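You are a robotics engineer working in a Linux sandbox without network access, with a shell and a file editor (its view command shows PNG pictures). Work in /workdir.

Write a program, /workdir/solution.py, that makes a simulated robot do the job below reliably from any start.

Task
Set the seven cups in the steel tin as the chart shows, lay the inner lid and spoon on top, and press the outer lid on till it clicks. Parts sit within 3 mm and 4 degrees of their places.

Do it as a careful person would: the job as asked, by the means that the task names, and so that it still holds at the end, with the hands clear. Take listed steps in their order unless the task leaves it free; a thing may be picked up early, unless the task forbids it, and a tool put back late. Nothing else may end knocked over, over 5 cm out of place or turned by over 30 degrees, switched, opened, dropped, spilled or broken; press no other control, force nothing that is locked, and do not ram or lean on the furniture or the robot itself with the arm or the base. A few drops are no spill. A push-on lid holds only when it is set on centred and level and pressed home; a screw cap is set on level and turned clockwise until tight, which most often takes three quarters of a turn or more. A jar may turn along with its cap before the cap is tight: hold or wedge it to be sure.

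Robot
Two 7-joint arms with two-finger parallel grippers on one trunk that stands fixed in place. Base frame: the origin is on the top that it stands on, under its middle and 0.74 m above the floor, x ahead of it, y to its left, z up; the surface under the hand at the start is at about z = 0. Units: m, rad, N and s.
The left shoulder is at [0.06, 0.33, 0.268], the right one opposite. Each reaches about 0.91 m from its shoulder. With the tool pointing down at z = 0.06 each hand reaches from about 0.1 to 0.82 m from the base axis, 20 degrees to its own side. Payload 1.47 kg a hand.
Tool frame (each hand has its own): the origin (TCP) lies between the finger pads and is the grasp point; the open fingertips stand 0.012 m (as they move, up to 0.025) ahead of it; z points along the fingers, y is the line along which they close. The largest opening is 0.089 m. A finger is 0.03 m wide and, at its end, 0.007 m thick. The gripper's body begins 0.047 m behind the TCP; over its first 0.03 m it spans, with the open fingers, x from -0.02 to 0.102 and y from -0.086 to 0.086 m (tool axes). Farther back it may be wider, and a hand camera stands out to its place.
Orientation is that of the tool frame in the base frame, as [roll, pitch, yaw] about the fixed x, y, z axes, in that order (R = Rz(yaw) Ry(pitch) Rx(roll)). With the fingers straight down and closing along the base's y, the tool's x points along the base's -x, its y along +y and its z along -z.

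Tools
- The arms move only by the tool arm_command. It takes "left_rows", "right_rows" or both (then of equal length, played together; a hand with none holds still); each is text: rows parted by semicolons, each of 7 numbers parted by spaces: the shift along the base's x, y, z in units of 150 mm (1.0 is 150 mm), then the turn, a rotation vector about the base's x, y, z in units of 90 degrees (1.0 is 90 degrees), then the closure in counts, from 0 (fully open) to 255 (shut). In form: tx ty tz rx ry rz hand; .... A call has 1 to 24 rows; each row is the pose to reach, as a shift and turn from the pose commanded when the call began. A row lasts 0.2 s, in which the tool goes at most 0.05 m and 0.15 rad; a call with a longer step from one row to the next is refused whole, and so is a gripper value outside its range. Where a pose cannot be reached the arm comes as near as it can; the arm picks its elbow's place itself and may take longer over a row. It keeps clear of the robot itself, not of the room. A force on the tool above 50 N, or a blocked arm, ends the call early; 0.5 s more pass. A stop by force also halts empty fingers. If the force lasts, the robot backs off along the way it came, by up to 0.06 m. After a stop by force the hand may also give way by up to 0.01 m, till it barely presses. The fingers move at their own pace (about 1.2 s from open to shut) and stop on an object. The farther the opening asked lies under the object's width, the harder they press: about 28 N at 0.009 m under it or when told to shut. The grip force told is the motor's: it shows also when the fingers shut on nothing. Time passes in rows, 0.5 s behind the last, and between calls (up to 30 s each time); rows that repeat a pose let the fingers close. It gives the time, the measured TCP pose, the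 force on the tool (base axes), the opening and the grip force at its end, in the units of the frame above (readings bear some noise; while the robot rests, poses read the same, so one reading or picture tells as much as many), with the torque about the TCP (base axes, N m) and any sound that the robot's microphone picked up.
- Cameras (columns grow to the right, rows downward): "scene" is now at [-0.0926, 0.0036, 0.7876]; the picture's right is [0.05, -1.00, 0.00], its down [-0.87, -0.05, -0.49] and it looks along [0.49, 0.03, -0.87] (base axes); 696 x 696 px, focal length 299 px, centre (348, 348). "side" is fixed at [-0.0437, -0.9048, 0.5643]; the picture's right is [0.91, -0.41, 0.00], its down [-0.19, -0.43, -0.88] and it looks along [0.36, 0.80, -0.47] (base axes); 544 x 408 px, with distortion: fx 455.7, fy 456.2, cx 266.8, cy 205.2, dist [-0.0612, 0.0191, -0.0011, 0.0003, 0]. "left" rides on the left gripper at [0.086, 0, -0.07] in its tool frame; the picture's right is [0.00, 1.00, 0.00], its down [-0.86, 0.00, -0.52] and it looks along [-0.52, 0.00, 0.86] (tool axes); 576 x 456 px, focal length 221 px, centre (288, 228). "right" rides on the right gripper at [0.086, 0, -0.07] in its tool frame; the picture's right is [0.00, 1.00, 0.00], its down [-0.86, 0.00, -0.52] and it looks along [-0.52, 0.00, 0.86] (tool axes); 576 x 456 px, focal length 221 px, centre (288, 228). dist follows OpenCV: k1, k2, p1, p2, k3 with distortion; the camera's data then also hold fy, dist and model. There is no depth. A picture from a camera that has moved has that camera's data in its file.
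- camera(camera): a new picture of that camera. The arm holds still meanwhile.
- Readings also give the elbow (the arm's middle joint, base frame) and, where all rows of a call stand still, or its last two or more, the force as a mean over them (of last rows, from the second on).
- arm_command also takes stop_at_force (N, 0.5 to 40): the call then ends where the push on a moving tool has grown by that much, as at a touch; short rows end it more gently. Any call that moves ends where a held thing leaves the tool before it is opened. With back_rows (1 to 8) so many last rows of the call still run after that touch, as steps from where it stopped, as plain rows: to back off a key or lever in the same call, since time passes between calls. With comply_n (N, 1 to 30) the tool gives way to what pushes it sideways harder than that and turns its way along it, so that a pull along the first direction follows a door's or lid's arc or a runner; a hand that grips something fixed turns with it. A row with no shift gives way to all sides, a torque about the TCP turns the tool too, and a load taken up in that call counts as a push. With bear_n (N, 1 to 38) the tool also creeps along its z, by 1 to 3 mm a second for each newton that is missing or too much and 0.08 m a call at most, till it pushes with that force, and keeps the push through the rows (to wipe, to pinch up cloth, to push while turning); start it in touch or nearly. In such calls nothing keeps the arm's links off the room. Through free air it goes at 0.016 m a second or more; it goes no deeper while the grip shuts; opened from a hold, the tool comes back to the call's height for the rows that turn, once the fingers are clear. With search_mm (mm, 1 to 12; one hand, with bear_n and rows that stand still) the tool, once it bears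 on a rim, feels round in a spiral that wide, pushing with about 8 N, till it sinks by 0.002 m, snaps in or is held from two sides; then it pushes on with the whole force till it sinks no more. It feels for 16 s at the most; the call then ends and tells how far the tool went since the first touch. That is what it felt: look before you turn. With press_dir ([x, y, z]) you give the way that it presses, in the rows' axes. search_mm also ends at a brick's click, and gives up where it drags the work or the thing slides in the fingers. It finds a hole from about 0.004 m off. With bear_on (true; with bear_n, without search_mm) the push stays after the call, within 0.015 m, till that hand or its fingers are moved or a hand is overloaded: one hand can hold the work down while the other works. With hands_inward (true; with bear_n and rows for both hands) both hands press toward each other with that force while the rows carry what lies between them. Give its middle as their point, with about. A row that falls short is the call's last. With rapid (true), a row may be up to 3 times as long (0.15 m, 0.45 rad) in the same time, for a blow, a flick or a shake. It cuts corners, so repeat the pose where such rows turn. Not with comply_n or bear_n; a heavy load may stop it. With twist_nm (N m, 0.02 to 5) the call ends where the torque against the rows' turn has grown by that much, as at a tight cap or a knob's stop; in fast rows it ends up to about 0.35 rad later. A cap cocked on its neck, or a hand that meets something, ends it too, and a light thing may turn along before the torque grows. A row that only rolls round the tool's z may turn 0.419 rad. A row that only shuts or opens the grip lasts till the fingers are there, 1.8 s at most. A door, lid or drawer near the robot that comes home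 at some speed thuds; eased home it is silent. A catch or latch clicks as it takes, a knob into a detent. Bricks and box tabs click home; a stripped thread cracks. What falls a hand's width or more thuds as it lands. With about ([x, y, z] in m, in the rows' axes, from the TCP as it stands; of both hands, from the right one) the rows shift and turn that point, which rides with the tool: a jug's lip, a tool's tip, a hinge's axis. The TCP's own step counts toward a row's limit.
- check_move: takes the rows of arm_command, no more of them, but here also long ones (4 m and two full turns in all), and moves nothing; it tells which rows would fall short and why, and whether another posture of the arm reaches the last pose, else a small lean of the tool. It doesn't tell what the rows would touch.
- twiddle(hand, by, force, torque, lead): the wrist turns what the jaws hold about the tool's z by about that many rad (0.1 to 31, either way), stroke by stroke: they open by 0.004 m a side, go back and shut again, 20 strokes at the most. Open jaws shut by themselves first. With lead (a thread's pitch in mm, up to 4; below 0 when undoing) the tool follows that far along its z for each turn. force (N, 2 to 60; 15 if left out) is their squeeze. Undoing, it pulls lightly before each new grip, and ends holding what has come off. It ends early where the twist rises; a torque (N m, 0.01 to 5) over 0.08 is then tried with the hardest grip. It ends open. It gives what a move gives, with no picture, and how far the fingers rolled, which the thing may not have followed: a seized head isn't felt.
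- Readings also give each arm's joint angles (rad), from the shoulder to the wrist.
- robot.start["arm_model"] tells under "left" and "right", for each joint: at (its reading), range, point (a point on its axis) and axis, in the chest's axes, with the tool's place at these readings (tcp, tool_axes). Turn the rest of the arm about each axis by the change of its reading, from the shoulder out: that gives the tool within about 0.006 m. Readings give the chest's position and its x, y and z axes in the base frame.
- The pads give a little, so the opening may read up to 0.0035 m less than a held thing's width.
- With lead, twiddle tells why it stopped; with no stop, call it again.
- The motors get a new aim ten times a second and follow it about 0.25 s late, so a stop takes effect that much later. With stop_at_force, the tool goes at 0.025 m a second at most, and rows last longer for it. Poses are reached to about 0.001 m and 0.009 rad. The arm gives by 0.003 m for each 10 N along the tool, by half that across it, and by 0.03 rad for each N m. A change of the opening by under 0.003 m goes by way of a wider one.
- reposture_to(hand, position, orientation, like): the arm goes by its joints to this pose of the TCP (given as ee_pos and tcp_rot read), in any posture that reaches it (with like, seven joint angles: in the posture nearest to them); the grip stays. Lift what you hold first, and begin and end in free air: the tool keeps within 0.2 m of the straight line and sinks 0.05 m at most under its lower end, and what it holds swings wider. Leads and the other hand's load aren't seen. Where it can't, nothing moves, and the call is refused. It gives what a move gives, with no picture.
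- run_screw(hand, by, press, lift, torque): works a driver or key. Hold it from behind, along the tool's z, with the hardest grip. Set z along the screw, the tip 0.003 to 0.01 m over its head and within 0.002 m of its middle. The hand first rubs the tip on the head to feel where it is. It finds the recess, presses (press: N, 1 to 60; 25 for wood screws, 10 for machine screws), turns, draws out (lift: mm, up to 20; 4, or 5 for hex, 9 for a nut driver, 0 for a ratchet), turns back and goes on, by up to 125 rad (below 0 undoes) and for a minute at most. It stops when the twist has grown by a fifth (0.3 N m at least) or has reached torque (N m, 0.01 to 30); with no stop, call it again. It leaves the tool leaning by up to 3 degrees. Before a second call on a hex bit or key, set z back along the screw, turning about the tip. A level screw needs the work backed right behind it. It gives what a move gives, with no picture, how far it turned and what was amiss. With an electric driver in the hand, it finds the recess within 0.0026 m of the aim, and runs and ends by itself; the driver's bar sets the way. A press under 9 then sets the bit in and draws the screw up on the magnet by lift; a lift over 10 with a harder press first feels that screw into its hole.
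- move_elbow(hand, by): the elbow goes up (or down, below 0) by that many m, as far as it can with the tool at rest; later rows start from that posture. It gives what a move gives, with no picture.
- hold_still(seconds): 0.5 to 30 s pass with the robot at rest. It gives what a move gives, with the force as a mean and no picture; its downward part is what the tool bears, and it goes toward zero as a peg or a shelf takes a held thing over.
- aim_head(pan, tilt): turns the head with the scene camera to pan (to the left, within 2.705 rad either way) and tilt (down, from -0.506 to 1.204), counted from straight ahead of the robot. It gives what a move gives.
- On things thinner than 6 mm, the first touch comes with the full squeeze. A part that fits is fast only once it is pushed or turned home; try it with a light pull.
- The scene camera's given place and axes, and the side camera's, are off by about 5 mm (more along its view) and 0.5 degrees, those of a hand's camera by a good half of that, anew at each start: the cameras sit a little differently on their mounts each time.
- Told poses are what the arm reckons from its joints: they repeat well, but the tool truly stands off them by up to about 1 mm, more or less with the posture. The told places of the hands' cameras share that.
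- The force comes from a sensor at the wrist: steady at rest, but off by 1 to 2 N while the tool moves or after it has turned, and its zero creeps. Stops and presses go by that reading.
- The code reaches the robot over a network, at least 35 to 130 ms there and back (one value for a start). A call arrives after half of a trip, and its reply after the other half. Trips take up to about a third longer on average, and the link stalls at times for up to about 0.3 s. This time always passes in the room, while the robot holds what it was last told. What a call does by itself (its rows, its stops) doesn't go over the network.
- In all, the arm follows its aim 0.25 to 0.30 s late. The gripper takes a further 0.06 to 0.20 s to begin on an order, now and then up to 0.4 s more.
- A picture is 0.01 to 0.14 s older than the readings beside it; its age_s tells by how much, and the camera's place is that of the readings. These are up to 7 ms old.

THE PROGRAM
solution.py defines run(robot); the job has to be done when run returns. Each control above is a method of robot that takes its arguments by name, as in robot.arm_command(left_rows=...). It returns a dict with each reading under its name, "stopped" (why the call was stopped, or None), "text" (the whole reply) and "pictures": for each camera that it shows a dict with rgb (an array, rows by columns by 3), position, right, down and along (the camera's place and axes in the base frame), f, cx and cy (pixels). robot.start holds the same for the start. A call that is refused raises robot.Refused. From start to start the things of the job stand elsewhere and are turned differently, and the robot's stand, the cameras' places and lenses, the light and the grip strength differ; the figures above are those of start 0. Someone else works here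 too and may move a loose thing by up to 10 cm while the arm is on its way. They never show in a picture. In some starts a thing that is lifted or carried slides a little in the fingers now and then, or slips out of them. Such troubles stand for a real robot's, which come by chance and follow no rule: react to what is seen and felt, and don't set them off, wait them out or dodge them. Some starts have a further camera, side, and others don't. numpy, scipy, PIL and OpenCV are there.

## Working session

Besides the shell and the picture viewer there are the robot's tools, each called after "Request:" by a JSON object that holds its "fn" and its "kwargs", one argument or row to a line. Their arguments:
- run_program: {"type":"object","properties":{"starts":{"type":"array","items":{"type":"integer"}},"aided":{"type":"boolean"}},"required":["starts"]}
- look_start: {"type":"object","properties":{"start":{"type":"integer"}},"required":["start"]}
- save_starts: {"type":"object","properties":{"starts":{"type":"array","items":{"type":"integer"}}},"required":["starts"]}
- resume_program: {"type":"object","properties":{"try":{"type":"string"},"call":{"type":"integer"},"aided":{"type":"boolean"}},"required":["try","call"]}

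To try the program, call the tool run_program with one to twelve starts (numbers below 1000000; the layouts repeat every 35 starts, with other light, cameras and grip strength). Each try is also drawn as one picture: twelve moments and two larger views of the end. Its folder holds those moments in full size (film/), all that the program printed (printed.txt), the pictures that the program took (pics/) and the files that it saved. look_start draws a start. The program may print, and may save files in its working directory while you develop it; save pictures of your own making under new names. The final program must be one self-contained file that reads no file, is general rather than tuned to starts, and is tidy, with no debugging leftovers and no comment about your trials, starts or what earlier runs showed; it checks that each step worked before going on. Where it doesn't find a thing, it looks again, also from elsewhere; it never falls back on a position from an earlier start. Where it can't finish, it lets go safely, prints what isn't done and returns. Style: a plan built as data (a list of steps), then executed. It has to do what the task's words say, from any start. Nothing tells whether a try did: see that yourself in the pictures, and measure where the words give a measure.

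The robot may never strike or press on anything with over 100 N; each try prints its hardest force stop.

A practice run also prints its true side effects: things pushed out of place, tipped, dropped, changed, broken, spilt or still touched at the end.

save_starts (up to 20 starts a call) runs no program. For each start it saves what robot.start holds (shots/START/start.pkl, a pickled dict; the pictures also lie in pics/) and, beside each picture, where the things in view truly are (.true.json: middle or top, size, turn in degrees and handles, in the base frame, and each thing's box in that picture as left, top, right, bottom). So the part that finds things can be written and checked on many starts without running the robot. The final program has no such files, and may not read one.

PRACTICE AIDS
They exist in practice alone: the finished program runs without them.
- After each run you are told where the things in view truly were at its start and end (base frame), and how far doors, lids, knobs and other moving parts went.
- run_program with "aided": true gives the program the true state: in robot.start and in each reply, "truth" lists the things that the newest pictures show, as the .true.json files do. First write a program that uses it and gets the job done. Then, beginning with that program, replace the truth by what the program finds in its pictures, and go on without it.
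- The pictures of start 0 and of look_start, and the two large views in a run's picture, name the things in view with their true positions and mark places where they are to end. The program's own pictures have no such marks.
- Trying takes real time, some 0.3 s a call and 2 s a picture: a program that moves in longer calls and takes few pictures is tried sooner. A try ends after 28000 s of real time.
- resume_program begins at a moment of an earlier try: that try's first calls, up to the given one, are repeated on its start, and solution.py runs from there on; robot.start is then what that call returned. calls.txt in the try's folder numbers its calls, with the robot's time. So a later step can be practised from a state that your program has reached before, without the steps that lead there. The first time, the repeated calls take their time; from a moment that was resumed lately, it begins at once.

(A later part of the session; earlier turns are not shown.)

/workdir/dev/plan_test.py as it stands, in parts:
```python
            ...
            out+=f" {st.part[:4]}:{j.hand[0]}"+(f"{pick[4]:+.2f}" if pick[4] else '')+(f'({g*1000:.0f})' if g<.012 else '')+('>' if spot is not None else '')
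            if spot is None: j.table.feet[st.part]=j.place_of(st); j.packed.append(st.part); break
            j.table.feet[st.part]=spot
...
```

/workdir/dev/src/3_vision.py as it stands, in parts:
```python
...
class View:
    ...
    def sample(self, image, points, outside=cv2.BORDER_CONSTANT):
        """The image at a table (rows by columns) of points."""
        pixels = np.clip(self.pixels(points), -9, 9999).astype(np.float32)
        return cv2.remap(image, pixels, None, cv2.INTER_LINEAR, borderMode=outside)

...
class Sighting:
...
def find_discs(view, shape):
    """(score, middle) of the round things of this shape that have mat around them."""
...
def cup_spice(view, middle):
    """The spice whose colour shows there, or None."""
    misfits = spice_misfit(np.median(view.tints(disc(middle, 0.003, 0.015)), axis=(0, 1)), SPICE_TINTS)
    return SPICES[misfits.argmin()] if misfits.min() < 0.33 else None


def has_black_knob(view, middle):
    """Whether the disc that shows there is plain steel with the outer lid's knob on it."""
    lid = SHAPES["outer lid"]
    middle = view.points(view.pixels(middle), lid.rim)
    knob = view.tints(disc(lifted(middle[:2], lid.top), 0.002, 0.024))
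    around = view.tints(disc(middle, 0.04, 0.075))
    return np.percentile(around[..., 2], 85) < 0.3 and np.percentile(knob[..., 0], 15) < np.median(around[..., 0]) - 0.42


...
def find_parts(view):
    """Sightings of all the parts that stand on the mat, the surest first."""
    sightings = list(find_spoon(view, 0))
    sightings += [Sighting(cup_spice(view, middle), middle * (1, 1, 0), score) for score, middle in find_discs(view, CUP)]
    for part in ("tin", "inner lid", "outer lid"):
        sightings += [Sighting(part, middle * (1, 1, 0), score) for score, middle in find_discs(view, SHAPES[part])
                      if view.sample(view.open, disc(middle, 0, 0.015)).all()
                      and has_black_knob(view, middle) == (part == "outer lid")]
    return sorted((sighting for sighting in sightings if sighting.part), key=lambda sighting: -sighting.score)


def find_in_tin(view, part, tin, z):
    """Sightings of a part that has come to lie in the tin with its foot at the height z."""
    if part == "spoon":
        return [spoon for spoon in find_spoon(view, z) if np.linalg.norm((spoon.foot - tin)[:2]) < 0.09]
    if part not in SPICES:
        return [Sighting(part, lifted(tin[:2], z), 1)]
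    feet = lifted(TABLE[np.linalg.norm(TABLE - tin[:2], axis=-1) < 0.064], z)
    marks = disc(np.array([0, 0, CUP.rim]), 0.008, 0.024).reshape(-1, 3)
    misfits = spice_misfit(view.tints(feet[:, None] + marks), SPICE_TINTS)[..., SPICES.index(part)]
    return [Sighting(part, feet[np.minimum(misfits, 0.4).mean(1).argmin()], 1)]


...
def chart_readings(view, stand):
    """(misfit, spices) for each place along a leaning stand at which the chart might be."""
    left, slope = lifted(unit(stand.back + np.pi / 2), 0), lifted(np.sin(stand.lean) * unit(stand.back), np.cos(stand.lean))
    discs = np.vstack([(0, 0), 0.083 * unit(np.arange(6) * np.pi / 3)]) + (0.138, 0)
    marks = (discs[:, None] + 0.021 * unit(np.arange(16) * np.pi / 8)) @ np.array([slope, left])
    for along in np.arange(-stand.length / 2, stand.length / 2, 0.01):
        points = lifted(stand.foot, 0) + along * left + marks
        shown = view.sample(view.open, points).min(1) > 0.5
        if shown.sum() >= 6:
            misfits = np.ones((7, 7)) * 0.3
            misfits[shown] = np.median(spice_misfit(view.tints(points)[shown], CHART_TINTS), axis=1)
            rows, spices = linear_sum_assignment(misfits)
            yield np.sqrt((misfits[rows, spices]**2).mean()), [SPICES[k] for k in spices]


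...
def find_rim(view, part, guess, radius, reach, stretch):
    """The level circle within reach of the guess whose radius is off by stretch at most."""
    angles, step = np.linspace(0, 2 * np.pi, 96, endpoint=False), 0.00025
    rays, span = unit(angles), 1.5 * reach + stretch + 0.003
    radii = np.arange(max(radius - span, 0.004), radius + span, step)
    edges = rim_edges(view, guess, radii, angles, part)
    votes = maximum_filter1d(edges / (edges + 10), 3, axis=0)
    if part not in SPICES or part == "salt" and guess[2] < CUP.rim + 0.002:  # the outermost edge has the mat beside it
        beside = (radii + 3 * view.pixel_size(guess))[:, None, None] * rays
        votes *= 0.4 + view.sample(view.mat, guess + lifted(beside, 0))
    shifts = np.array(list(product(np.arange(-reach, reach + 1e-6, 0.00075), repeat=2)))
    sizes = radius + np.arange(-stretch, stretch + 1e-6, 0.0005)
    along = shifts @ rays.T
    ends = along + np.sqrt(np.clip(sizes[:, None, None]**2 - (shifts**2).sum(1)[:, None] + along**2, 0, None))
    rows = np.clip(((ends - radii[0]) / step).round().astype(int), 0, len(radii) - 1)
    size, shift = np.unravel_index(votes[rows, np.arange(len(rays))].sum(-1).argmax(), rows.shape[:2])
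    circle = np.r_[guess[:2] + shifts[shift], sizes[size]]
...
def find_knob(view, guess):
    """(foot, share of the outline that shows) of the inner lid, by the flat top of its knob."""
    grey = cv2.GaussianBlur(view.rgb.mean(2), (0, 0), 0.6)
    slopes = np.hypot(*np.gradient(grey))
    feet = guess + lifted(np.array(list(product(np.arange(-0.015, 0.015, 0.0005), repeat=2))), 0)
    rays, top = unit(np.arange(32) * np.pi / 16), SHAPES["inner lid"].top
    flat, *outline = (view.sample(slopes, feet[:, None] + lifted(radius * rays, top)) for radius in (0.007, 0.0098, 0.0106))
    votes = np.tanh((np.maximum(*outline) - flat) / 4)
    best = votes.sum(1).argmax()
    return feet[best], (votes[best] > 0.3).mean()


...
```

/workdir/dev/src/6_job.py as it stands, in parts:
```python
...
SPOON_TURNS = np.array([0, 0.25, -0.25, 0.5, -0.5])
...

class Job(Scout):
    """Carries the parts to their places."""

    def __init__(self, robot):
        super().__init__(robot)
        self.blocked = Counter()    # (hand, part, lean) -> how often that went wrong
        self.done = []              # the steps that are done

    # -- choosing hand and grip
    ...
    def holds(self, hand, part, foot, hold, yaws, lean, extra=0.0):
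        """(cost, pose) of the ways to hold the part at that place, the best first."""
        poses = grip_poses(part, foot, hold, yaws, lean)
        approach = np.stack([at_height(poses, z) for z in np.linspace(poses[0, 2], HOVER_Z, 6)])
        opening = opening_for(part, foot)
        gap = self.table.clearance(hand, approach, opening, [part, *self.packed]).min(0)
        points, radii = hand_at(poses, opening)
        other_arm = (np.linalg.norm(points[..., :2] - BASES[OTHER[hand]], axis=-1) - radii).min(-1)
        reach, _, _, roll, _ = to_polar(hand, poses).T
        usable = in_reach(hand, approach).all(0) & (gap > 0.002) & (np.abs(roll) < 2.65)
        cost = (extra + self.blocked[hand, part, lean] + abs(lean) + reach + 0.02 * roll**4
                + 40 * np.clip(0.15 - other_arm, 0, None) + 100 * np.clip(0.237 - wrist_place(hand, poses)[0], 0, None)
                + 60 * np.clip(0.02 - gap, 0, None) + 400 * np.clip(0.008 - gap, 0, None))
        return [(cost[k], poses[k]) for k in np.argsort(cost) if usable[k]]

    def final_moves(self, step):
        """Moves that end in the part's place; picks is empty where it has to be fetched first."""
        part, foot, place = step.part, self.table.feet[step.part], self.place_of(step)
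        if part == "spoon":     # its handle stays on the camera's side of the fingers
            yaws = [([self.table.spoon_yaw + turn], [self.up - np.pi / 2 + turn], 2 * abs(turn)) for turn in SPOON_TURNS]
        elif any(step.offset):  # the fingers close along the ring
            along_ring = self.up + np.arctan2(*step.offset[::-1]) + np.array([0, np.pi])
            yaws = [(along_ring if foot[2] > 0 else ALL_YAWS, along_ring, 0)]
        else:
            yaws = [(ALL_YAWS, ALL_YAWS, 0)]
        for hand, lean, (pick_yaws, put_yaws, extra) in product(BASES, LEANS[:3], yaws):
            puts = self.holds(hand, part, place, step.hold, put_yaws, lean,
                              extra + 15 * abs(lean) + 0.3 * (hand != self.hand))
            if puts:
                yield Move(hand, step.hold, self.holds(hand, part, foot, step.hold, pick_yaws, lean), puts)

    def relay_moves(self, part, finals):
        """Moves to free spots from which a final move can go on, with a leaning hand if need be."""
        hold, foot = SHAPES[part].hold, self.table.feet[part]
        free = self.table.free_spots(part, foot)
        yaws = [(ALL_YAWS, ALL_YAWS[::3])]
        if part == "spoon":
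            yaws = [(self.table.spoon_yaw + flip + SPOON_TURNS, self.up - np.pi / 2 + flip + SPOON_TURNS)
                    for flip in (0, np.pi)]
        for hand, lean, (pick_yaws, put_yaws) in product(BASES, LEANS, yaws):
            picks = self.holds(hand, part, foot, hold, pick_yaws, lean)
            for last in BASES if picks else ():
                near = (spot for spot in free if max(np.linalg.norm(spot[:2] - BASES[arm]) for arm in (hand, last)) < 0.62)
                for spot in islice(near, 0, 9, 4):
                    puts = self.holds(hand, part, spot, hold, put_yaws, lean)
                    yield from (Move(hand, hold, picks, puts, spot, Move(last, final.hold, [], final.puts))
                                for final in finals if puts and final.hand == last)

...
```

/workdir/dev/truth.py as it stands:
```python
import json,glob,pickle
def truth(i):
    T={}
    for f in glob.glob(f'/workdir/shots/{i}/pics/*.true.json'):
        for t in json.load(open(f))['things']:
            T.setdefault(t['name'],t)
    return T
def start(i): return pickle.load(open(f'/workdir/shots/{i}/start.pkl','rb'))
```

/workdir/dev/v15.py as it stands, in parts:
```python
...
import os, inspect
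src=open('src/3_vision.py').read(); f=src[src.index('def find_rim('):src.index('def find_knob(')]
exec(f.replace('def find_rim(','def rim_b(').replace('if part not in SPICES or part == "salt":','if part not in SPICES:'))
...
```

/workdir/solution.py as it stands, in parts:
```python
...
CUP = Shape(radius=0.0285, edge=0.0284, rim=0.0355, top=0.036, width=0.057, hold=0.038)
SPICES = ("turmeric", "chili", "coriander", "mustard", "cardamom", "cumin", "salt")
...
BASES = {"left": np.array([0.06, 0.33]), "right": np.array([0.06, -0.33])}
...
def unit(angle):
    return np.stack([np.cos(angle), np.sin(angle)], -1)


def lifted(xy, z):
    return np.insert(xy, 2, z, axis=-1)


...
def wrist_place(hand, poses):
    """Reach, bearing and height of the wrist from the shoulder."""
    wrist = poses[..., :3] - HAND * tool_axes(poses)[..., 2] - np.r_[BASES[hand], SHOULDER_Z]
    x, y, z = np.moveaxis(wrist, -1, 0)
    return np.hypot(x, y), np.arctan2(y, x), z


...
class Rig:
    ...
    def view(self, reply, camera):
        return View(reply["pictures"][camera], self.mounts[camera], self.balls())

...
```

```bash
cd /workdir/dev; python3 - <<'E'
def sub(p,pairs):
    s=open(p).read()
    for a,b in pairs:
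        assert a in s,a
        s=s.replace(a,b)
    open(p,'w').write(s)
sub('src/3_vision.py',[
('''    return np.percentile(around[..., 2], 85) < 0.3 and np.percentile(knob[..., 0], 15) < np.median(around[..., 0]) - 0.42
''','''    plain = np.percentile(around[..., 2], 85) < 0.3
    return plain and np.percentile(knob[..., 0], 15) < np.median(around[..., 0]) - 0.42
'''),
('''    sightings += [Sighting(cup_spice(view, middle), middle * (1, 1, 0), score) for score, middle in find_discs(view, CUP)]
''','''    sightings += [Sighting(cup_spice(view, middle), middle * (1, 1, 0), score)
                  for score, middle in find_discs(view, CUP)]
'''),
('''    left, slope = lifted(unit(stand.back + np.pi / 2), 0), lifted(np.sin(stand.lean) * unit(stand.back), np.cos(stand.lean))
''','''    left = lifted(unit(stand.back + np.pi / 2), 0)
    slope = lifted(np.sin(stand.lean) * unit(stand.back), np.cos(stand.lean))
'''),
('''    flat, *outline = (view.sample(slopes, feet[:, None] + lifted(radius * rays, top)) for radius in (0.007, 0.0098, 0.0106))
''','''    flat, *outline = (view.sample(slopes, feet[:, None] + lifted(radius * rays, top))
                      for radius in (0.007, 0.0098, 0.0106))
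'''),
('''        return [Sighting(part, lifted(tin[:2], z), 1)]
''','''        return [Sighting(part, lifted(tin[:2], z), 1)] if part == "inner lid" else []
'''),
('''    if part not in SPICES or part == "salt" and guess[2] < CUP.rim + 0.002:  # the outermost edge has the mat beside it
''','''    if part not in SPICES or (part == "salt" and guess[2] < CUP.rim + 0.002):
        # Of several pale edges, the outermost has the mat beside it.
'''),
])
sub('src/6_job.py',[
('''            yaws = [([self.table.spoon_yaw + turn], [self.up - np.pi / 2 + turn], 2 * abs(turn)) for turn in SPOON_TURNS]
''','''            yaws = [([self.table.spoon_yaw + turn], [self.up - np.pi / 2 + turn], 2 * abs(turn))
                    for turn in SPOON_TURNS]
'''),
('''                near = (spot for spot in free if max(np.linalg.norm(spot[:2] - BASES[arm]) for arm in (hand, last)) < 0.62)
''','''                near = (spot for spot in free
                        if max(np.linalg.norm(spot[:2] - BASES[arm]) for arm in (hand, last)) < 0.62)
'''),
('''        cost = (extra + self.blocked[hand, part, lean] + abs(lean) + reach + 0.02 * roll**4
                + 40 * np.clip(0.15 - other_arm, 0, None) + 100 * np.clip(0.237 - wrist_place(hand, poses)[0], 0, None)
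                + 60 * np.clip(0.02 - gap, 0, None) + 400 * np.clip(0.008 - gap, 0, None))
''','''        cost = (extra + self.blocked[hand, part, lean] + abs(lean) + reach + 0.02 * roll**4
                + 40 * short_of(0.15, other_arm) + 100 * short_of(0.237, wrist_place(hand, poses)[0])
                + 60 * short_of(0.02, gap) + 400 * short_of(0.008, gap))
'''),
('''class Job(Scout):''','''def short_of(wanted, lengths):
    return np.clip(wanted - lengths, 0, None)


class Job(Scout):'''),
])
E
awk 'length>118{print FILENAME": "FNR": "$0}' src/*.py; sed -i 's/j.packed.append/j.packed.add/' plan_test.py; timeout 500 ./py plan_test.py | cut -c1-210; cat src/*.py debug.py > ../solution.py
```

```text
src/2_geom.py: 208:         for (reach, lean), bearing, lift in sorted(product(reaches, np.arange(-1.5, 1.6, 0.3), (0, 0.08)), key=detour):
src/6_job.py: 105:                 carries = self.table.clear_paths(move.hand, *ends, SHAPES[step.part].width, Load(step.part, move.hold))
 0 seen9 C  turm:r chil:r cumi:r must:r salt:r+0.45(4)> salt:r card:l cori:r inne:l spoo:l oute:r 5.6s
 1 seen11 C  turm:l chil:l cumi:r must:r salt:r+0.45> salt:r card:r cori:r+0.15> cori:r inne:l spoo:l oute:l 6.8s
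 2 seen8 C  turm:r chil:l cumi:r must:r+0.15 salt:r card:r cori:r+0.60> cori:r inne:l spoo:l(9)> spoo:l oute:l 2.8s
 3 seen9 C  turm:r chil:r+0.30> chil:r cumi:r must:r salt:r card:r cori:r+0.45> cori:r inne:l spoo:l(11) oute:l+0.15> oute:l 5.5s
 4 seen10 -  turm:l chil:r must:r+0.45> must:r cumi:r cori:r card:r salt:l inne:l spoo:l oute:l+0.30> oute:l 4.1s
 5 seen9 C  turm:r chil:r cumi:r must:r+0.30> must:r salt:r+0.30> salt:r card:r cori:r inne:l spoo:l oute:l 5.8s
 6 seen5 C  turm:r chil:r cumi:r must:r> must:l salt:r card:r+0.15> card:l cori:r+0.45> cori:r inne:r spoo:l oute:r 5.7s
 7 seen10 C  turm:r chil:r cumi:r must:r salt:r card:r+0.45> card:r cori:r+0.45> cori:r inne:l spoo:l oute:r 5.3s
 8 seen8 -  turm:r chil:r+0.45> chil:r must:r cumi:r cori:r card:r+0.60> card:r salt:l inne:l spoo:l-0.30(9)> spoo:l oute:l 3.9s
 9 seen8 -  turm:r chil:r+0.30> chil:r must:r cumi:r cori:r+0.60> cori:r card:r+0.45> card:r salt:r inne:l spoo:l oute:r 6.8s
10 seen10 C  turm:r chil:r+0.15> chil:r cumi:r must:r salt:r card:r cori:r+0.30> cori:r inne:l spoo:r oute:r 6.5s
11 seen10 C  turm:r chil:r+0.60> chil:r cumi:r must:r salt:r+0.30> salt:r card:l cori:l inne:l spoo:l-0.15> spoo:l oute:r 6.9s
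12 seen10 C  turm:r chil:r cumi:r must:r salt:r card:r+0.45> card:r cori:r inne:l spoo:l(6) oute:r 6.0s
13 seen11 -  turm:r chil:r must:r cumi:r+0.45(8)> cumi:r cori:l card:l salt:r inne:l spoo:l oute:l 5.7s
14 seen5 C  turm:r chil:r+0.30> chil:r cumi:r must:r> must:l salt:r card:r+0.15 cori:r inne:r spoo:l oute:r 4.0s
15 seen10 -  turm:r chil:r must:r cumi:l cori:r+0.60> cori:r card:r salt:r inne:l spoo:l oute:r 3.9s
16 seen11 -  turm:r+0.45> turm:r chil:r must:r cumi:r cori:r card:r salt:r inne:l spoo:l(11) oute:r 3.7s
17 seen10 C  turm:r chil:r cumi:r must:r salt:l card:l cori:l inne:l spoo:l oute:l 3.2s
18 seen11 -  turm:r chil:r must:r+0.45> must:r cumi:r cori:r card:r+0.30> card:r salt:r inne:l spoo:l oute:l 4.8s
19 seen11 C  turm:r chil:l+0.45> chil:l cumi:r+0.45> cumi:r must:r salt:l(7) card:r-0.60> card:r cori:r inne:l spoo:l oute:l 7.9s
20 seen11 -  turm:r chil:r must:r+0.45> must:r cumi:r cori:l card:r salt:r inne:l spoo:l oute:l 4.7s
21 seen11 C  turm:r chil:r cumi:r+0.45(8)> cumi:r must:r salt:r+0.45> salt:r card:r cori:l inne:l spoo:l oute:r 4.5s
22 seen10 -  turm:r chil:r must:r+0.45> must:r cumi:l cori:l card:r salt:r+0.30> salt:r inne:l+0.15 spoo:l oute:l 4.3s
23 seen9 -  turm:l chil:l must:l cumi:l cori:l card:r salt:l inne:l spoo:l oute:r 5.5s
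24 seen11 -  turm:r chil:r+0.30> chil:r must:r cumi:r cori:r+0.45> cori:r card:r salt:r inne:l spoo:l(11) oute:l 4.0s
25 seen10 -  turm:r chil:r must:r cumi:r+0.60> cumi:r cori:l card:r+0.45> card:r salt:r inne:l spoo:l oute:l 4.2s
26 seen9 -  turm:r chil:r must:r+0.15> must:r cumi:r cori:r card:l salt:r inne:l spoo:l oute:r 5.6s
27 seen10 C  turm:r chil:r cumi:r must:r salt:r card:r+0.30> card:r cori:l inne:l spoo:l oute:l 5.0s
28 seen8 C  turm:l chil:r cumi:r+0.15> cumi:l must:r+0.45> must:l salt:r card:r> card:l cori:r> cori:l inne:l spoo:l-0.30(9)> spoo:l oute:l 7.7s
29 seen11 -  turm:r+0.30> turm:r chil:l must:l cumi:l cori:l card:r+0.45> card:r salt:r inne:l spoo:l oute:r 4.5s
30 seen10 -  turm:r+0.45> turm:r chil:l must:l cumi:r cori:r card:r+0.45> card:r salt:r inne:r-0.60> inne:r spoo:l oute:l 5.3s
31 seen8 C  turm:r chil:r cumi:r must:r+0.30> must:r salt:r+0.30> salt:r card:r+0.15> card:r cori:r+0.45> cori:r inne:r-0.15> inne:r spoo:l-0.60> spoo:l oute:l 3.5s
32 seen11 -  turm:r chil:r must:r cumi:r+0.30> cumi:r cori:r+0.30> cori:r card:r salt:r+0.15> salt:r inne:l spoo:r(10)> spoo:l oute:l 6.2s
33 seen10 C  turm:r chil:r cumi:r must:r+0.30> must:r salt:l card:r+0.45> card:r cori:l+0.15(12)> cori:r inne:l spoo:l(10) oute:r 4.6s
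34 seen6 C  turm:r chil:r cumi:r must:r salt:r+0.45> salt:r card:r+0.45> card:r cori:l inne:l spoo:l-0.45> spoo:l oute:l 3.1s
```

Request:
{"fn": "run_program", "kwargs": {
  "starts": [158,159,160,161,162,163,164,165,166,167,168,169],
  "aided": true
}}

```text
start 158: the program ran to its end; ended at 671 s after 496 calls; force stops 0; side effects: none; picture: runs/027_start158/film.png
truly, at the start (base frame, m): steel spice tin middle [0.272, 0.157, 0.032], turned 172.0 degrees; turmeric cup middle [0.349, -0.362, 0.018], turned 66.0 degrees; chili cup middle [0.356, -0.246, 0.018], turned -172.0 degrees; coriander cup middle [0.357, -0.123, 0.018], turned -75.0 degrees; mustard seed cup middle [0.205, -0.307, 0.018], turned 78.0 degrees; cardamom cup middle [0.135, -0.159, 0.018], turned -92.0 degrees; cumin cup middle [0.351, -0.03, 0.018], turned -169.0 degrees; salt cup middle [0.121, -0.056, 0.018], turned -98.0 degrees; inner lid middle [0.316, 0.659, 0.01], turned -38.0 degrees; brass spoon middle [0.441, 0.296, 0.007], turned -6.0 degrees; outer lid middle [0.283, 0.412, 0.018], turned -95.0 degrees; leaflet middle [0.608, 0.274, 0.133], turned -90.0 degrees; spice chart middle [0.61, -0.155, 0.133], turned -90.0 degrees; steelware carton middle [0.63, 0.645, 0.08], turned -88.0 degrees
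truly, at the end (base frame, m): steel spice tin middle [0.273, 0.156, 0.032], turned 172.0 degrees; turmeric cup middle [0.273, 0.156, 0.022], turned 142.0 degrees; chili cup middle [0.333, 0.157, 0.022], turned 173.0 degrees; coriander cup middle [0.303, 0.104, 0.022], turned 5.0 degrees; mustard seed cup middle [0.242, 0.105, 0.022], turned 123.0 degrees; cardamom cup middle [0.214, 0.157, 0.022], turned -153.0 degrees; cumin cup middle [0.243, 0.208, 0.022], turned 87.0 degrees; salt cup middle [0.302, 0.209, 0.022], turned -69.0 degrees; inner lid middle [0.273, 0.157, 0.05], turned -128.0 degrees; brass spoon middle [0.224, 0.156, 0.05], turned -90.0 degrees; outer lid middle [0.273, 0.156, 0.071], turned -155.0 degrees; orange panel middle [0.28, -0.779, 0.064], turned -90.0 degrees

start 159: the program ran to its end; ended at 702 s after 561 calls; force stops 0; side effects: none; picture: runs/027_start159/film.png
truly, at the start (base frame, m): steel spice tin middle [0.333, 0.121, 0.032], turned -136.0 degrees; turmeric cup middle [0.154, -0.114, 0.018], turned -40.0 degrees; chili cup middle [0.02, 0.183, 0.018], turned 44.0 degrees; coriander cup middle [0.286, -0.054, 0.018], turned -137.0 degrees; mustard seed cup middle [0.149, 0.031, 0.018], turned 117.0 degrees; cardamom cup middle [-0.029, -0.226, 0.018], turned 157.0 degrees; cumin cup middle [0.104, -0.21, 0.018], turned -62.0 degrees; salt cup middle [0.017, -0.117, 0.018], turned -6.0 degrees; inner lid middle [0.75, 0.403, 0.01], turned 46.0 degrees; brass spoon middle [0.563, 0.149, 0.007], turned 57.0 degrees; outer lid middle [0.472, 0.341, 0.018], turned -102.0 degrees; leaflet middle [0.611, -0.034, 0.133], turned -133.0 degrees; spice chart middle [0.309, -0.346, 0.133], turned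 -134.0 degrees
truly, at the end (base frame, m): steel spice tin middle [0.333, 0.12, 0.032], turned -136.0 degrees; turmeric cup middle [0.333, 0.119, 0.022], turned -45.0 degrees; chili cup middle [0.376, 0.078, 0.022], turned 126.0 degrees; coriander cup middle [0.319, 0.063, 0.022], turned -113.0 degrees; mustard seed cup middle [0.276, 0.104, 0.022], turned 59.0 degrees; cardamom cup middle [0.29, 0.162, 0.022], turned 144.0 degrees; cumin cup middle [0.348, 0.177, 0.022], turned -167.0 degrees; salt cup middle [0.391, 0.136, 0.022], turned 44.0 degrees; inner lid middle [0.334, 0.121, 0.05], turned 2.0 degrees; brass spoon middle [0.299, 0.153, 0.05], turned -134.0 degrees; outer lid middle [0.333, 0.12, 0.071], turned -138.0 degrees; spice chart middle [0.309, -0.346, 0.133], turned -134.0 degrees

start 160: the program ran to its end; ended at 560 s after 451 calls; force stops 0; side effects: none; picture: runs/027_start160/film.png
truly, at the start (base frame, m): steel spice tin middle [0.279, -0.043, 0.032], turned -91.0 degrees; turmeric cup middle [0.409, -0.279, 0.018], turned 149.0 degrees; chili cup middle [0.306, -0.239, 0.018], turned 146.0 degrees; coriander cup middle [0.069, -0.115, 0.018], turned -40.0 degrees; mustard seed cup middle [0.191, -0.259, 0.018], turned 8.0 degrees; cardamom cup middle [0.332, -0.525, 0.018], turned 126.0 degrees; cumin cup middle [0.442, -0.096, 0.018], turned -108.0 degrees; salt cup middle [0.296, -0.36, 0.018], turned 69.0 degrees; inner lid middle [0.383, 0.431, 0.01], turned 146.0 degrees; brass spoon middle [0.461, 0.056, 0.007], turned -99.0 degrees; outer lid middle [0.263, 0.178, 0.018], turned 6.0 degrees; leaflet middle [0.613, 0.043, 0.133], turned -91.0 degrees; spice chart middle [0.609, -0.325,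 0.133], turned -90.0 degrees; steelware carton middle [0.63, 0.445, 0.08], turned -88.0 degrees
truly, at the end (base frame, m): steel spice tin middle [0.279, -0.044, 0.032], turned -91.0 degrees; turmeric cup middle [0.28, -0.044, 0.022], turned -166.0 degrees; chili cup middle [0.339, -0.046, 0.022], turned 124.0 degrees; coriander cup middle [0.309, -0.097, 0.022], turned -86.0 degrees; mustard seed cup middle [0.248, -0.095, 0.022], turned -29.0 degrees; cardamom cup middle [0.219, -0.044, 0.022], turned 163.0 degrees; cumin cup middle [0.25, 0.009, 0.022], turned -12.0 degrees; salt cup middle [0.309, 0.007, 0.022], turned 138.0 degrees; inner lid middle [0.28, -0.045, 0.05], turned 78.0 degrees; brass spoon middle [0.232, -0.044, 0.05], turned -90.0 degrees; outer lid middle [0.279, -0.044, 0.071], turned -15.0 degrees

start 161: the program ran to its end; ended at 639 s after 493 calls; force stops 0; side effects: none; picture: runs/027_start161/film.png
truly, at the start (base frame, m): steel spice tin middle [0.214, -0.066, 0.032], turned 2.0 degrees; turmeric cup middle [0.435, -0.193, 0.018], turned 77.0 degrees; chili cup middle [0.286, -0.475, 0.018], turned -118.0 degrees; coriander cup middle [0.262, -0.223, 0.018], turned -70.0 degrees; mustard seed cup middle [0.35, -0.226, 0.018], turned -93.0 degrees; cardamom cup middle [0.298, -0.348, 0.018], turned -60.0 degrees; cumin cup middle [0.157, -0.243, 0.018], turned 131.0 degrees; salt cup middle [0.181, -0.367, 0.018], turned 125.0 degrees; inner lid middle [0.374, 0.411, 0.01], turned -174.0 degrees; brass spoon middle [0.413, -0.095, 0.007], turned -141.0 degrees; outer lid middle [0.222, 0.172, 0.018], turned -78.0 degrees; spice chart middle [0.56, -0.412, 0.133], turned -101.0 degrees; leaflet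 middle [0.603, 0.062, 0.133], turned -91.0 degrees
truly, at the end (base frame, m): steel spice tin middle [0.214, -0.066, 0.032], turned 2.0 degrees; turmeric cup middle [0.214, -0.067, 0.022], turned 106.0 degrees; chili cup middle [0.274, -0.066, 0.022], turned -87.0 degrees; coriander cup middle [0.244, -0.117, 0.022], turned -39.0 degrees; mustard seed cup middle [0.184, -0.119, 0.022], turned -50.0 degrees; cardamom cup middle [0.154, -0.066, 0.022], turned -63.0 degrees; cumin cup middle [0.183, -0.014, 0.022], turned 164.0 degrees; salt cup middle [0.244, -0.015, 0.022], turned -166.0 degrees; inner lid middle [0.213, -0.067, 0.05], turned 104.0 degrees; brass spoon middle [0.166, -0.066, 0.05], turned -90.0 degrees; outer lid middle [0.214, -0.066, 0.071], turned -93.0 degrees

start 162: the program ran to its end; ended at 604 s after 465 calls; force stops 0; side effects: none; picture: runs/027_start162/film.png
truly, at the start (base frame, m): steel spice tin middle [0.221, -0.115, 0.032], turned -93.0 degrees; turmeric cup middle [0.312, -0.381, 0.018], turned -89.0 degrees; chili cup middle [0.413, -0.143, 0.018], turned -175.0 degrees; coriander cup middle [0.391, 0.009, 0.018], turned 61.0 degrees; mustard seed cup middle [0.185, -0.307, 0.018], turned 41.0 degrees; cardamom cup middle [0.352, -0.493, 0.018], turned 51.0 degrees; cumin cup middle [0.375, -0.245, 0.018], turned -82.0 degrees; salt cup middle [0.184, -0.477, 0.018], turned -28.0 degrees; inner lid middle [0.247, 0.372, 0.01], turned -101.0 degrees; brass spoon middle [0.375, 0.168, 0.007], turned 34.0 degrees; outer lid middle [0.215, 0.133, 0.018], turned -86.0 degrees; leaflet middle [0.569, 0.005, 0.133], turned -90.0 degrees; spice chart middle [0.534, -0.395, 0.133], turned -90.0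 degrees; green panel middle [0.34, -1.029, 0.064], turned -90.0 degrees; orange panel middle [0.23, -1.029, 0.064], turned -90.0 degrees
truly, at the end (base frame, m): steel spice tin middle [0.221, -0.116, 0.032], turned -93.0 degrees; turmeric cup middle [0.221, -0.116, 0.022], turned -21.0 degrees; chili cup middle [0.282, -0.115, 0.022], turned 140.0 degrees; coriander cup middle [0.252, -0.168, 0.022], turned 135.0 degrees; mustard seed cup middle [0.191, -0.168, 0.022], turned 117.0 degrees; cardamom cup middle [0.162, -0.116, 0.022], turned 81.0 degrees; cumin cup middle [0.192, -0.064, 0.022], turned 7.0 degrees; salt cup middle [0.251, -0.064, 0.022], turned 123.0 degrees; inner lid middle [0.222, -0.116, 0.05], turned -177.0 degrees; brass spoon middle [0.173, -0.116, 0.05], turned -90.0 degrees; outer lid middle [0.221, -0.116, 0.071], turned -101.0 degrees; spice chart middle [0.534, -0.395, 0.133], turned -90.0 degrees

start 163: the program ran to its end; ended at 585 s after 443 calls; force stops 0; side effects: none; picture: runs/027_start163/film.png
truly, at the start (base frame, m): steel spice tin middle [0.292, 0.051, 0.032], turned -90.0 degrees; turmeric cup middle [0.098, -0.163, 0.018], turned -20.0 degrees; chili cup middle [0.365, -0.222, 0.018], turned 103.0 degrees; coriander cup middle [0.218, -0.132, 0.018], turned -99.0 degrees; mustard seed cup middle [0.329, -0.132, 0.018], turned -120.0 degrees; cardamom cup middle [0.437, -0.337, 0.018], turned -156.0 degrees; cumin cup middle [0.449, 0.017, 0.018], turned -130.0 degrees; salt cup middle [0.265, -0.253, 0.018], turned -12.0 degrees; inner lid middle [0.221, 0.537, 0.01], turned -161.0 degrees; brass spoon middle [0.417, 0.373, 0.007], turned -38.0 degrees; outer lid middle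 [0.242, 0.287, 0.018], turned -14.0 degrees; leaflet middle [0.614, 0.157, 0.133], turned -89.0 degrees; spice chart middle [0.612, -0.286, 0.133], turned -90.0 degrees; steelware carton middle [0.63, 0.545, 0.08], turned -88.0 degrees
truly, at the end (base frame, m): steel spice tin middle [0.293, 0.052, 0.032], turned -90.0 degrees; turmeric cup middle [0.293, 0.051, 0.022], turned -36.0 degrees; chili cup middle [0.354, 0.05, 0.022], turned 110.0 degrees; coriander cup middle [0.323, 0.0, 0.022], turned -33.0 degrees; mustard seed cup middle [0.263, 0.0, 0.022], turned -106.0 degrees; cardamom cup middle [0.233, 0.051, 0.022], turned -154.0 degrees; cumin cup middle [0.263, 0.104, 0.022], turned 3.0 degrees; salt cup middle [0.322, 0.101, 0.022], turned -93.0 degrees; inner lid middle [0.293, 0.051, 0.05], turned 94.0 degrees; brass spoon middle [0.244, 0.051, 0.05], turned -89.0 degrees; outer lid middle [0.293, 0.052, 0.071], turned 8.0 degrees

start 164: the program ran to its end; ended at 590 s after 445 calls; force stops 0; side effects: none; picture: runs/027_start164/film.png
truly, at the start (base frame, m): steel spice tin middle [0.237, -0.073, 0.032], turned 115.0 degrees; turmeric cup middle [0.345, -0.474, 0.018], turned -179.0 degrees; chili cup middle [0.201, -0.404, 0.018], turned -134.0 degrees; coriander cup middle [0.197, -0.269, 0.018], turned -92.0 degrees; mustard seed cup middle [0.447, -0.022, 0.018], turned -164.0 degrees; cardamom cup middle [0.424, -0.246, 0.018], turned 109.0 degrees; cumin cup middle [0.388, -0.357, 0.018], turned 2.0 degrees; salt cup middle [0.287, -0.278, 0.018], turned -55.0 degrees; inner lid middle [0.342, 0.437, 0.01], turned -139.0 degrees; brass spoon middle [0.44, 0.164, 0.007], turned 5.0 degrees; outer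 lid middle [0.286, 0.194, 0.018], turned -178.0 degrees; leaflet middle [0.609, 0.055, 0.133], turned -90.0 degrees; spice chart middle [0.609, -0.327, 0.133], turned -91.0 degrees; steelware carton middle [0.63, 0.445, 0.08], turned -88.0 degrees
truly, at the end (base frame, m): steel spice tin middle [0.236, -0.073, 0.032], turned 115.0 degrees; turmeric cup middle [0.237, -0.073, 0.022], turned -103.0 degrees; chili cup middle [0.296, -0.074, 0.022], turned -102.0 degrees; coriander cup middle [0.267, -0.125, 0.022], turned 20.0 degrees; mustard seed cup middle [0.207, -0.124, 0.022], turned -141.0 degrees; cardamom cup middle [0.177, -0.073, 0.022], turned 96.0 degrees; cumin cup middle [0.207, -0.02, 0.022], turned 130.0 degrees; salt cup middle [0.267, -0.022, 0.022], turned -10.0 degrees; inner lid middle [0.238, -0.074, 0.05], turned 131.0 degrees; brass spoon middle [0.189, -0.072, 0.05], turned -90.0 degrees; outer lid middle [0.236, -0.073, 0.071], turned 145.0 degrees

start 165: the program ran to its end; ended at 658 s after 524 calls; force stops 0; side effects: none; picture: runs/027_start165/film.png
truly, at the start (base frame, m): steel spice tin middle [0.353, -0.085, 0.032], turned 20.0 degrees; turmeric cup middle [0.39, -0.261, 0.018], turned 146.0 degrees; chili cup middle [0.333, -0.362, 0.018], turned 149.0 degrees; coriander cup middle [0.179, -0.171, 0.018], turned 83.0 degrees; mustard seed cup middle [0.137, -0.051, 0.018], turned -94.0 degrees; cardamom cup middle [0.121, -0.444, 0.018], turned 137.0 degrees; cumin cup middle [0.18, -0.262, 0.018], turned -143.0 degrees; salt cup middle [0.355, -0.468, 0.018], turned -40.0 degrees; inner lid middle [0.311, 0.424, 0.01], turned 76.0 degrees; brass spoon middle [0.468, 0.157, 0.007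], turned -68.0 degrees; outer lid middle [0.27, 0.181, 0.018], turned -91.0 degrees; spice chart middle [0.609, -0.325, 0.133], turned -90.0 degrees; leaflet middle [0.61, 0.059, 0.133], turned -91.0 degrees
truly, at the end (base frame, m): steel spice tin middle [0.354, -0.085, 0.032], turned 20.0 degrees; turmeric cup middle [0.354, -0.085, 0.022], turned -4.0 degrees; chili cup middle [0.413, -0.085, 0.022], turned 156.0 degrees; coriander cup middle [0.384, -0.136, 0.022], turned 16.0 degrees; mustard seed cup middle [0.325, -0.136, 0.022], turned -130.0 degrees; cardamom cup middle [0.295, -0.085, 0.022], turned -179.0 degrees; cumin cup middle [0.325, -0.034, 0.022], turned 6.0 degrees; salt cup middle [0.384, -0.033, 0.022], turned 43.0 degrees; inner lid middle [0.355, -0.085, 0.05], turned -3.0 degrees; brass spoon middle [0.305, -0.085, 0.05], turned -89.0 degrees; outer lid middle [0.354, -0.085, 0.071], turned -107.0 degrees

start 166: the program ran to its end; ended at 608 s after 455 calls; force stops 0; side effects: none; picture: runs/027_start166/film.png
truly, at the start (base frame, m): steel spice tin middle [0.228, -0.014, 0.032], turned 6.0 degrees; turmeric cup middle [0.447, 0.013, 0.018], turned 1.0 degrees; chili cup middle [0.398, -0.142, 0.018], turned -62.0 degrees; coriander cup middle [0.451, -0.253, 0.018], turned 22.0 degrees; mustard seed cup middle [0.232, -0.426, 0.018], turned -157.0 degrees; cardamom cup middle [0.23, -0.223, 0.018], turned -29.0 degrees; cumin cup middle [0.327, -0.245, 0.018], turned -92.0 degrees; salt cup middle [0.365, -0.466, 0.018], turned -77.0 degrees; inner lid middle [0.401, 0.494, 0.01], turned -95.0 degrees; brass spoon middle [0.447, 0.266, 0.007], turned -92.0 degrees; outer lid middle [0.26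, 0.237, 0.018], turned 66.0 degrees; leaflet middle [0.604, 0.115, 0.133], turned -94.0 degrees; spice chart middle [0.602, -0.34, 0.133], turned -90.0 degrees; steelware carton middle [0.63, 0.495, 0.08], turned -88.0 degrees
truly, at the end (base frame, m): steel spice tin middle [0.229, -0.013, 0.032], turned 6.0 degrees; turmeric cup middle [0.229, -0.014, 0.022], turned 16.0 degrees; chili cup middle [0.289, -0.013, 0.022], turned -92.0 degrees; coriander cup middle [0.258, -0.065, 0.022], turned 111.0 degrees; mustard seed cup middle [0.199, -0.065, 0.022], turned -111.0 degrees; cardamom cup middle [0.169, -0.014, 0.022], turned -12.0 degrees; cumin cup middle [0.199, 0.039, 0.022], turned 13.0 degrees; salt cup middle [0.258, 0.038, 0.022], turned 5.0 degrees; inner lid middle [0.229, -0.013, 0.05], turned 175.0 degrees; brass spoon middle [0.18, -0.014, 0.05], turned -89.0 degrees; outer lid middle [0.229, -0.013, 0.071], turned 59.0 degrees

start 167: the program ran to its end; ended at 526 s after 432 calls; force stops 0; side effects: none; picture: runs/027_start167/film.png
truly, at the start (base frame, m): steel spice tin middle [0.243, 0.067, 0.032], turned 180.0 degrees; turmeric cup middle [0.423, -0.145, 0.018], turned -133.0 degrees; chili cup middle [0.34, -0.258, 0.018], turned -77.0 degrees; coriander cup middle [0.157, -0.119, 0.018], turned -29.0 degrees; mustard seed cup middle [0.442, -0.014, 0.018], turned -94.0 degrees; cardamom cup middle [0.217, -0.355, 0.018], turned 95.0 degrees; cumin cup middle [0.446, -0.28, 0.018], turned -58.0 degrees; salt cup middle [0.297, -0.148, 0.018], turned -20.0 degrees; inner lid middle [0.323, 0.535, 0.01], turned 119.0 degrees; brass spoon middle [0.438, 0.089, 0.007], turned 159.0 degrees; outer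 lid middle [0.342, 0.284, 0.018], turned -83.0 degrees; leaflet middle [0.609, 0.155, 0.133], turned -90.0 degrees; spice chart middle [0.61, -0.229, 0.133], turned -91.0 degrees; steelware carton middle [0.63, 0.545, 0.08], turned -88.0 degrees
truly, at the end (base frame, m): steel spice tin middle [0.243, 0.066, 0.032], turned 180.0 degrees; turmeric cup middle [0.243, 0.066, 0.022], turned -95.0 degrees; chili cup middle [0.303, 0.066, 0.022], turned -92.0 degrees; coriander cup middle [0.273, 0.016, 0.022], turned 22.0 degrees; mustard seed cup middle [0.213, 0.014, 0.022], turned -72.0 degrees; cardamom cup middle [0.184, 0.067, 0.022], turned 110.0 degrees; cumin cup middle [0.214, 0.119, 0.022], turned 113.0 degrees; salt cup middle [0.274, 0.116, 0.022], turned 1.0 degrees; inner lid middle [0.244, 0.067, 0.05], turned 30.0 degrees; brass spoon middle [0.193, 0.068, 0.05], turned -92.0 degrees; outer lid middle [0.243, 0.066, 0.071], turned -128.0 degrees

start 168: the program ran to its end; ended at 847 s after 589 calls; force stops 0; side effects: none; picture: runs/027_start168/film.png
truly, at the start (base frame, m): steel spice tin middle [0.14, -0.153, 0.032], turned -89.0 degrees; turmeric cup middle [0.325, -0.217, 0.018], turned -157.0 degrees; chili cup middle [0.424, -0.55, 0.018], turned -52.0 degrees; coriander cup middle [0.426, -0.453, 0.018], turned 75.0 degrees; mustard seed cup middle [0.209, -0.304, 0.018], turned -115.0 degrees; cardamom cup middle [0.335, -0.316, 0.018], turned -157.0 degrees; cumin cup middle [0.249, -0.408, 0.018], turned 70.0 degrees; salt cup middle [0.229, -0.56, 0.018], turned -91.0 degrees; inner lid middle [0.296, 0.34, 0.01], turned -171.0 degrees; brass spoon middle [0.45, 0.168, 0.007], turned 88.0 degrees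; outer lid middle [0.213, 0.086, 0.018], turned -64.0 degrees; leaflet middle [0.599, -0.026, 0.133], turned -86.0 degrees; spice chart middle [0.603, -0.441, 0.133], turned -91.0 degrees
truly, at the end (base frame, m): steel spice tin middle [0.14, -0.155, 0.032], turned -89.0 degrees; turmeric cup middle [0.141, -0.155, 0.022], turned -150.0 degrees; chili cup middle [0.201, -0.156, 0.022], turned -22.0 degrees; coriander cup middle [0.169, -0.206, 0.022], turned 120.0 degrees; mustard seed cup middle [0.111, -0.206, 0.022], turned 104.0 degrees; cardamom cup middle [0.08, -0.154, 0.022], turned -65.0 degrees; cumin cup middle [0.111, -0.103, 0.022], turned 85.0 degrees; salt cup middle [0.171, -0.104, 0.022], turned 21.0 degrees; inner lid middle [0.141, -0.155, 0.05], turned 137.0 degrees; brass spoon middle [0.092, -0.154, 0.05], turned -92.0 degrees; outer lid middle [0.14, -0.155, 0.071], turned -57.0 degrees

start 169: the program ran to its end; ended at 662 s after 470 calls; force stops 0; side effects: none; picture: runs/027_start169/film.png
truly, at the start (base frame, m): steel spice tin middle [0.255, 0.071, 0.032], turned -99.0 degrees; turmeric cup middle [0.216, -0.336, 0.018], turned 76.0 degrees; chili cup middle [0.164, -0.124, 0.018], turned 105.0 degrees; coriander cup middle [0.309, -0.118, 0.018], turned 113.0 degrees; mustard seed cup middle [0.44, -0.076, 0.018], turned -43.0 degrees; cardamom cup middle [0.13, -0.22, 0.018], turned -4.0 degrees; cumin cup middle [0.421, -0.223, 0.018], turned 41.0 degrees; salt cup middle [0.291, -0.225, 0.018], turned 69.0 degrees; inner lid middle [0.401, 0.582, 0.01], turned 52.0 degrees; brass spoon middle [0.455, 0.177, 0.007], turned 80.0 degrees; outer lid middle [0.274, 0.326, 0.018], turned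 -79.0 degrees; steelware carton middle [0.63, 0.545, 0.08], turned -88.0 degrees; spice chart middle [0.609, -0.225, 0.133], turned -90.0 degrees; leaflet middle [0.613, 0.168, 0.133], turned -89.0 degrees
truly, at the end (base frame, m): steel spice tin middle [0.255, 0.071, 0.032], turned -99.0 degrees; turmeric cup middle [0.256, 0.071, 0.022], turned -173.0 degrees; chili cup middle [0.316, 0.071, 0.022], turned 179.0 degrees; coriander cup middle [0.285, 0.02, 0.022], turned -164.0 degrees; mustard seed cup middle [0.226, 0.02, 0.022], turned -117.0 degrees; cardamom cup middle [0.197, 0.072, 0.022], turned 42.0 degrees; cumin cup middle [0.227, 0.122, 0.022], turned 40.0 degrees; salt cup middle [0.284, 0.121, 0.022], turned 14.0 degrees; inner lid middle [0.257, 0.071, 0.05], turned -38.0 degrees; brass spoon middle [0.207, 0.071, 0.05], turned -90.0 degrees; outer lid middle [0.255, 0.071, 0.071], turned -72.0 degrees
```

```bash
cd /workdir/dev; python3 brief.py 027 | grep -v "^   {\|real\| survey "
```

```text
== 027_start158
325 #48   held salt share 1.2 change [-3.2  0.1  0.9] SLID err (array([-0.6, -1.9,  0. ]), 1)
   R t-0.1 turm0.0 R t0.2 chil0.5 R t-0.0 cumi0.4 >R t7.5 R t0.1 must1.5 R t7.2 salt0.7 >R t7.3 R t8.9 card0.5 R t8.5 cori0.6 L t0.3 inne1.0 >L t6.6 R t0.5 spoo0.2 L t1.9
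== 027_start159
106 #18 turmeric: stopped in row 5 (right hand): the held thing left the tool; the commanded pose is now the measured one
354 #52       no left [  45.  -166.5   14.   -56.     0. ]
380 #55 salt: stopped in row 9 (left hand): the held thing left the tool; the commanded pose is now the measured one
406 #61   held salt share 1.07 change [-2.7  0.   0.9] SLID err (array([-1.1, -0.3, -1.4]), 0)
648 #97 outer lid: stopped in row 5 (left hand): the held thing left the tool; the commanded pose is now the measured one
   R R t0.2 turm2.2 >L t7.4 L t0.1 chil1.4 >R t6.6 R t0.2 cumi1.8 R t-0.4 must0.7 L L t7.3 salt1.1 >R t6.4 R t8.3 card1.7 R t7.8 cori0.4 L t0.6 inne0.0 L t0.7 spoo1.4 L L t1.9
== 027_start160
435 #66 inner lid: stopped in row 9 (left hand): the held thing left the tool; the commanded pose is now the measured one
532 #86   held outer lid share 0.64 change [ 5.5  0.  -0.3] SLID err (array([ 0.6, -0.9,  0.7]), 0)
   R t0.0 turm1.0 R t0.1 chil1.8 R t-0.7 cumi0.6 >R t7.0 R t0.1 must1.1 R t8.2 salt0.4 R t8.8 card0.6 L t7.8 cori1.4 L L t0.1 inne1.0 L t-0.1 spoo1.6 L t2.2
== 027_start161
282 #40 mustard: stopped in row 3 (right hand): the held thing left the tool; the commanded pose is now the measured one
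333 #50 salt: the salt does not show where it should
   R t0.2 turm1.0 R t0.2 chil0.5 >R t7.0 R t-0.5 cumi1.2 R R t-0.0 must1.5 >R >R t6.8 R t8.5 salt0.7 R t7.8 card0.5 L t7.7 cori0.5 L t0.1 inne1.4 L t0.1 spoo1.1 R t1.4
== 027_start162
251 #35 mustard: the mustard does not show where it should
452 #69 inner lid: the inner lid needs another grip where it stands
456 #71       no right [  46. -200.   24.    0.    0.]
   R t0.2 turm1.0 R t-0.5 chil1.5 R t-0.1 cumi0.9 >R R t0.4 must0.6 >R t7.4 R t8.1 salt0.4 R t8.3 card0.6 R t8.6 cori2.0 R L t-0.5 inne1.0 L t-0.0 spoo1.5 L t1.7
== 027_start163
328 #48   held salt share 1.19 change [ 0.3 -0.1 -0. ]  err (array([ 0.5,  2.7, -0.9]), 0)
530 #78       no right [ 64.3 127.5  14.  -62.    0. ]
   >R t7.1 R t0.2 turm0.0 R t-0.3 chil1.1 R t-0.6 cumi0.5 R t-0.2 must0.5 L t7.5 salt1.7 R t8.5 card0.5 R t8.7 cori0.6 L t0.5 inne1.4 L t0.7 spoo1.2 R t1.9
== 027_start164
   R t-0.2 turm0.0 >R t6.6 R t0.1 chil0.9 R t-0.5 cumi1.5 R t-0.4 must0.4 R t8.4 salt0.6 R t8.6 card0.5 >R t7.3 R t8.6 cori0.6 L t-0.5 inne1.4 L t0.4 spoo1.3 L t2.3
== 027_start165
138 #19 turmeric: the turmeric sits askew in the fingers
423 #61 cardamom: stopped in row 10 (right hand): the held thing left the tool; the commanded pose is now the measured one
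437 #65 MOVED cardamom [ 339. -257.    0.] [ 289. -235.    0.] 0
437 #65 cardamom: the cardamom does not show where it should
   R t20.8 R t-0.4 turm1.0 R t0.3 chil0.5 >R t6.6 R t0.1 cumi1.0 R t0.1 must0.8 R t7.4 salt2.0 >R t7.5 R R R t7.7 card1.3 L t7.6 cori0.4 L t0.6 inne1.0 L t0.1 spoo0.7 L t2.0
== 027_start166
227 #35 mustard: the mustard does not show where it should
   R t0.3 turm1.0 R t0.1 chil1.4 R t-0.3 cumi0.6 >R >R t6.8 R t0.1 must0.6 R t8.0 salt0.9 L t8.2 card0.9 R t8.6 cori1.6 L t-0.0 inne0.0 L t-0.2 spoo0.8 R t1.9
== 027_start167
444 #70 spoon: the spoon needs another grip where it stands
469 #76   held spoon share 0.74 change [-4.7 -0.2  2.4] SLID err (array([-1.9,  3.7, -1.2]), 1)
471 #77   held spoon share 0.76 change [0.7 0.  0.2]  err (array([-2.3,  4.3, -2.5]), 0)
475 #78   held spoon share 0.76 change [ 4.7  0.1 -3.6] SLID err (array([ 0.5, -0.7,  1.8]), 1)
   R t-0.4 turm1.0 R t0.1 chil1.1 R t-0.7 cumi0.6 R t0.3 must1.9 R t8.5 salt2.5 >R t7.4 R t8.0 card0.5 R t7.2 cori0.6 L t0.4 inne1.0 L L t1.0 spoo1.0 L t1.4
== 027_start168
783 #93   held spoon share 0.76 change [-3.4 -0.2  1.7] SLID err (array([-1.2,  2.8, -1.5]), 0)
785 #94   held spoon share 0.89 change [ 3.3 -0.1 -2.4] SLID err (array([-0.2, -0.7,  0.9]), 0)
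   L t-0.3 turm1.0 R t-0.4 chil1.1 >R t6.3 L t-0.3 cumi0.6 >R t7.6 L t-0.2 must0.9 R t8.3 salt1.4 >R t7.3 L t8.8 card1.1 >R t7.2 L t9.7 cori0.9 L t0.1 inne1.0 >L t6.4 L t0.6 spoo1.8 L t2.2
== 027_start169
   >R t7.0 R t0.5 turm1.0 L t-0.1 chil1.5 L t-0.3 cumi0.8 L t0.2 must1.1 L t8.8 salt1.7 >R t7.2 R t8.3 card1.5 R t7.3 cori0.7 L t0.2 inne1.0 L t0.6 spoo0.2 R t1.5
```

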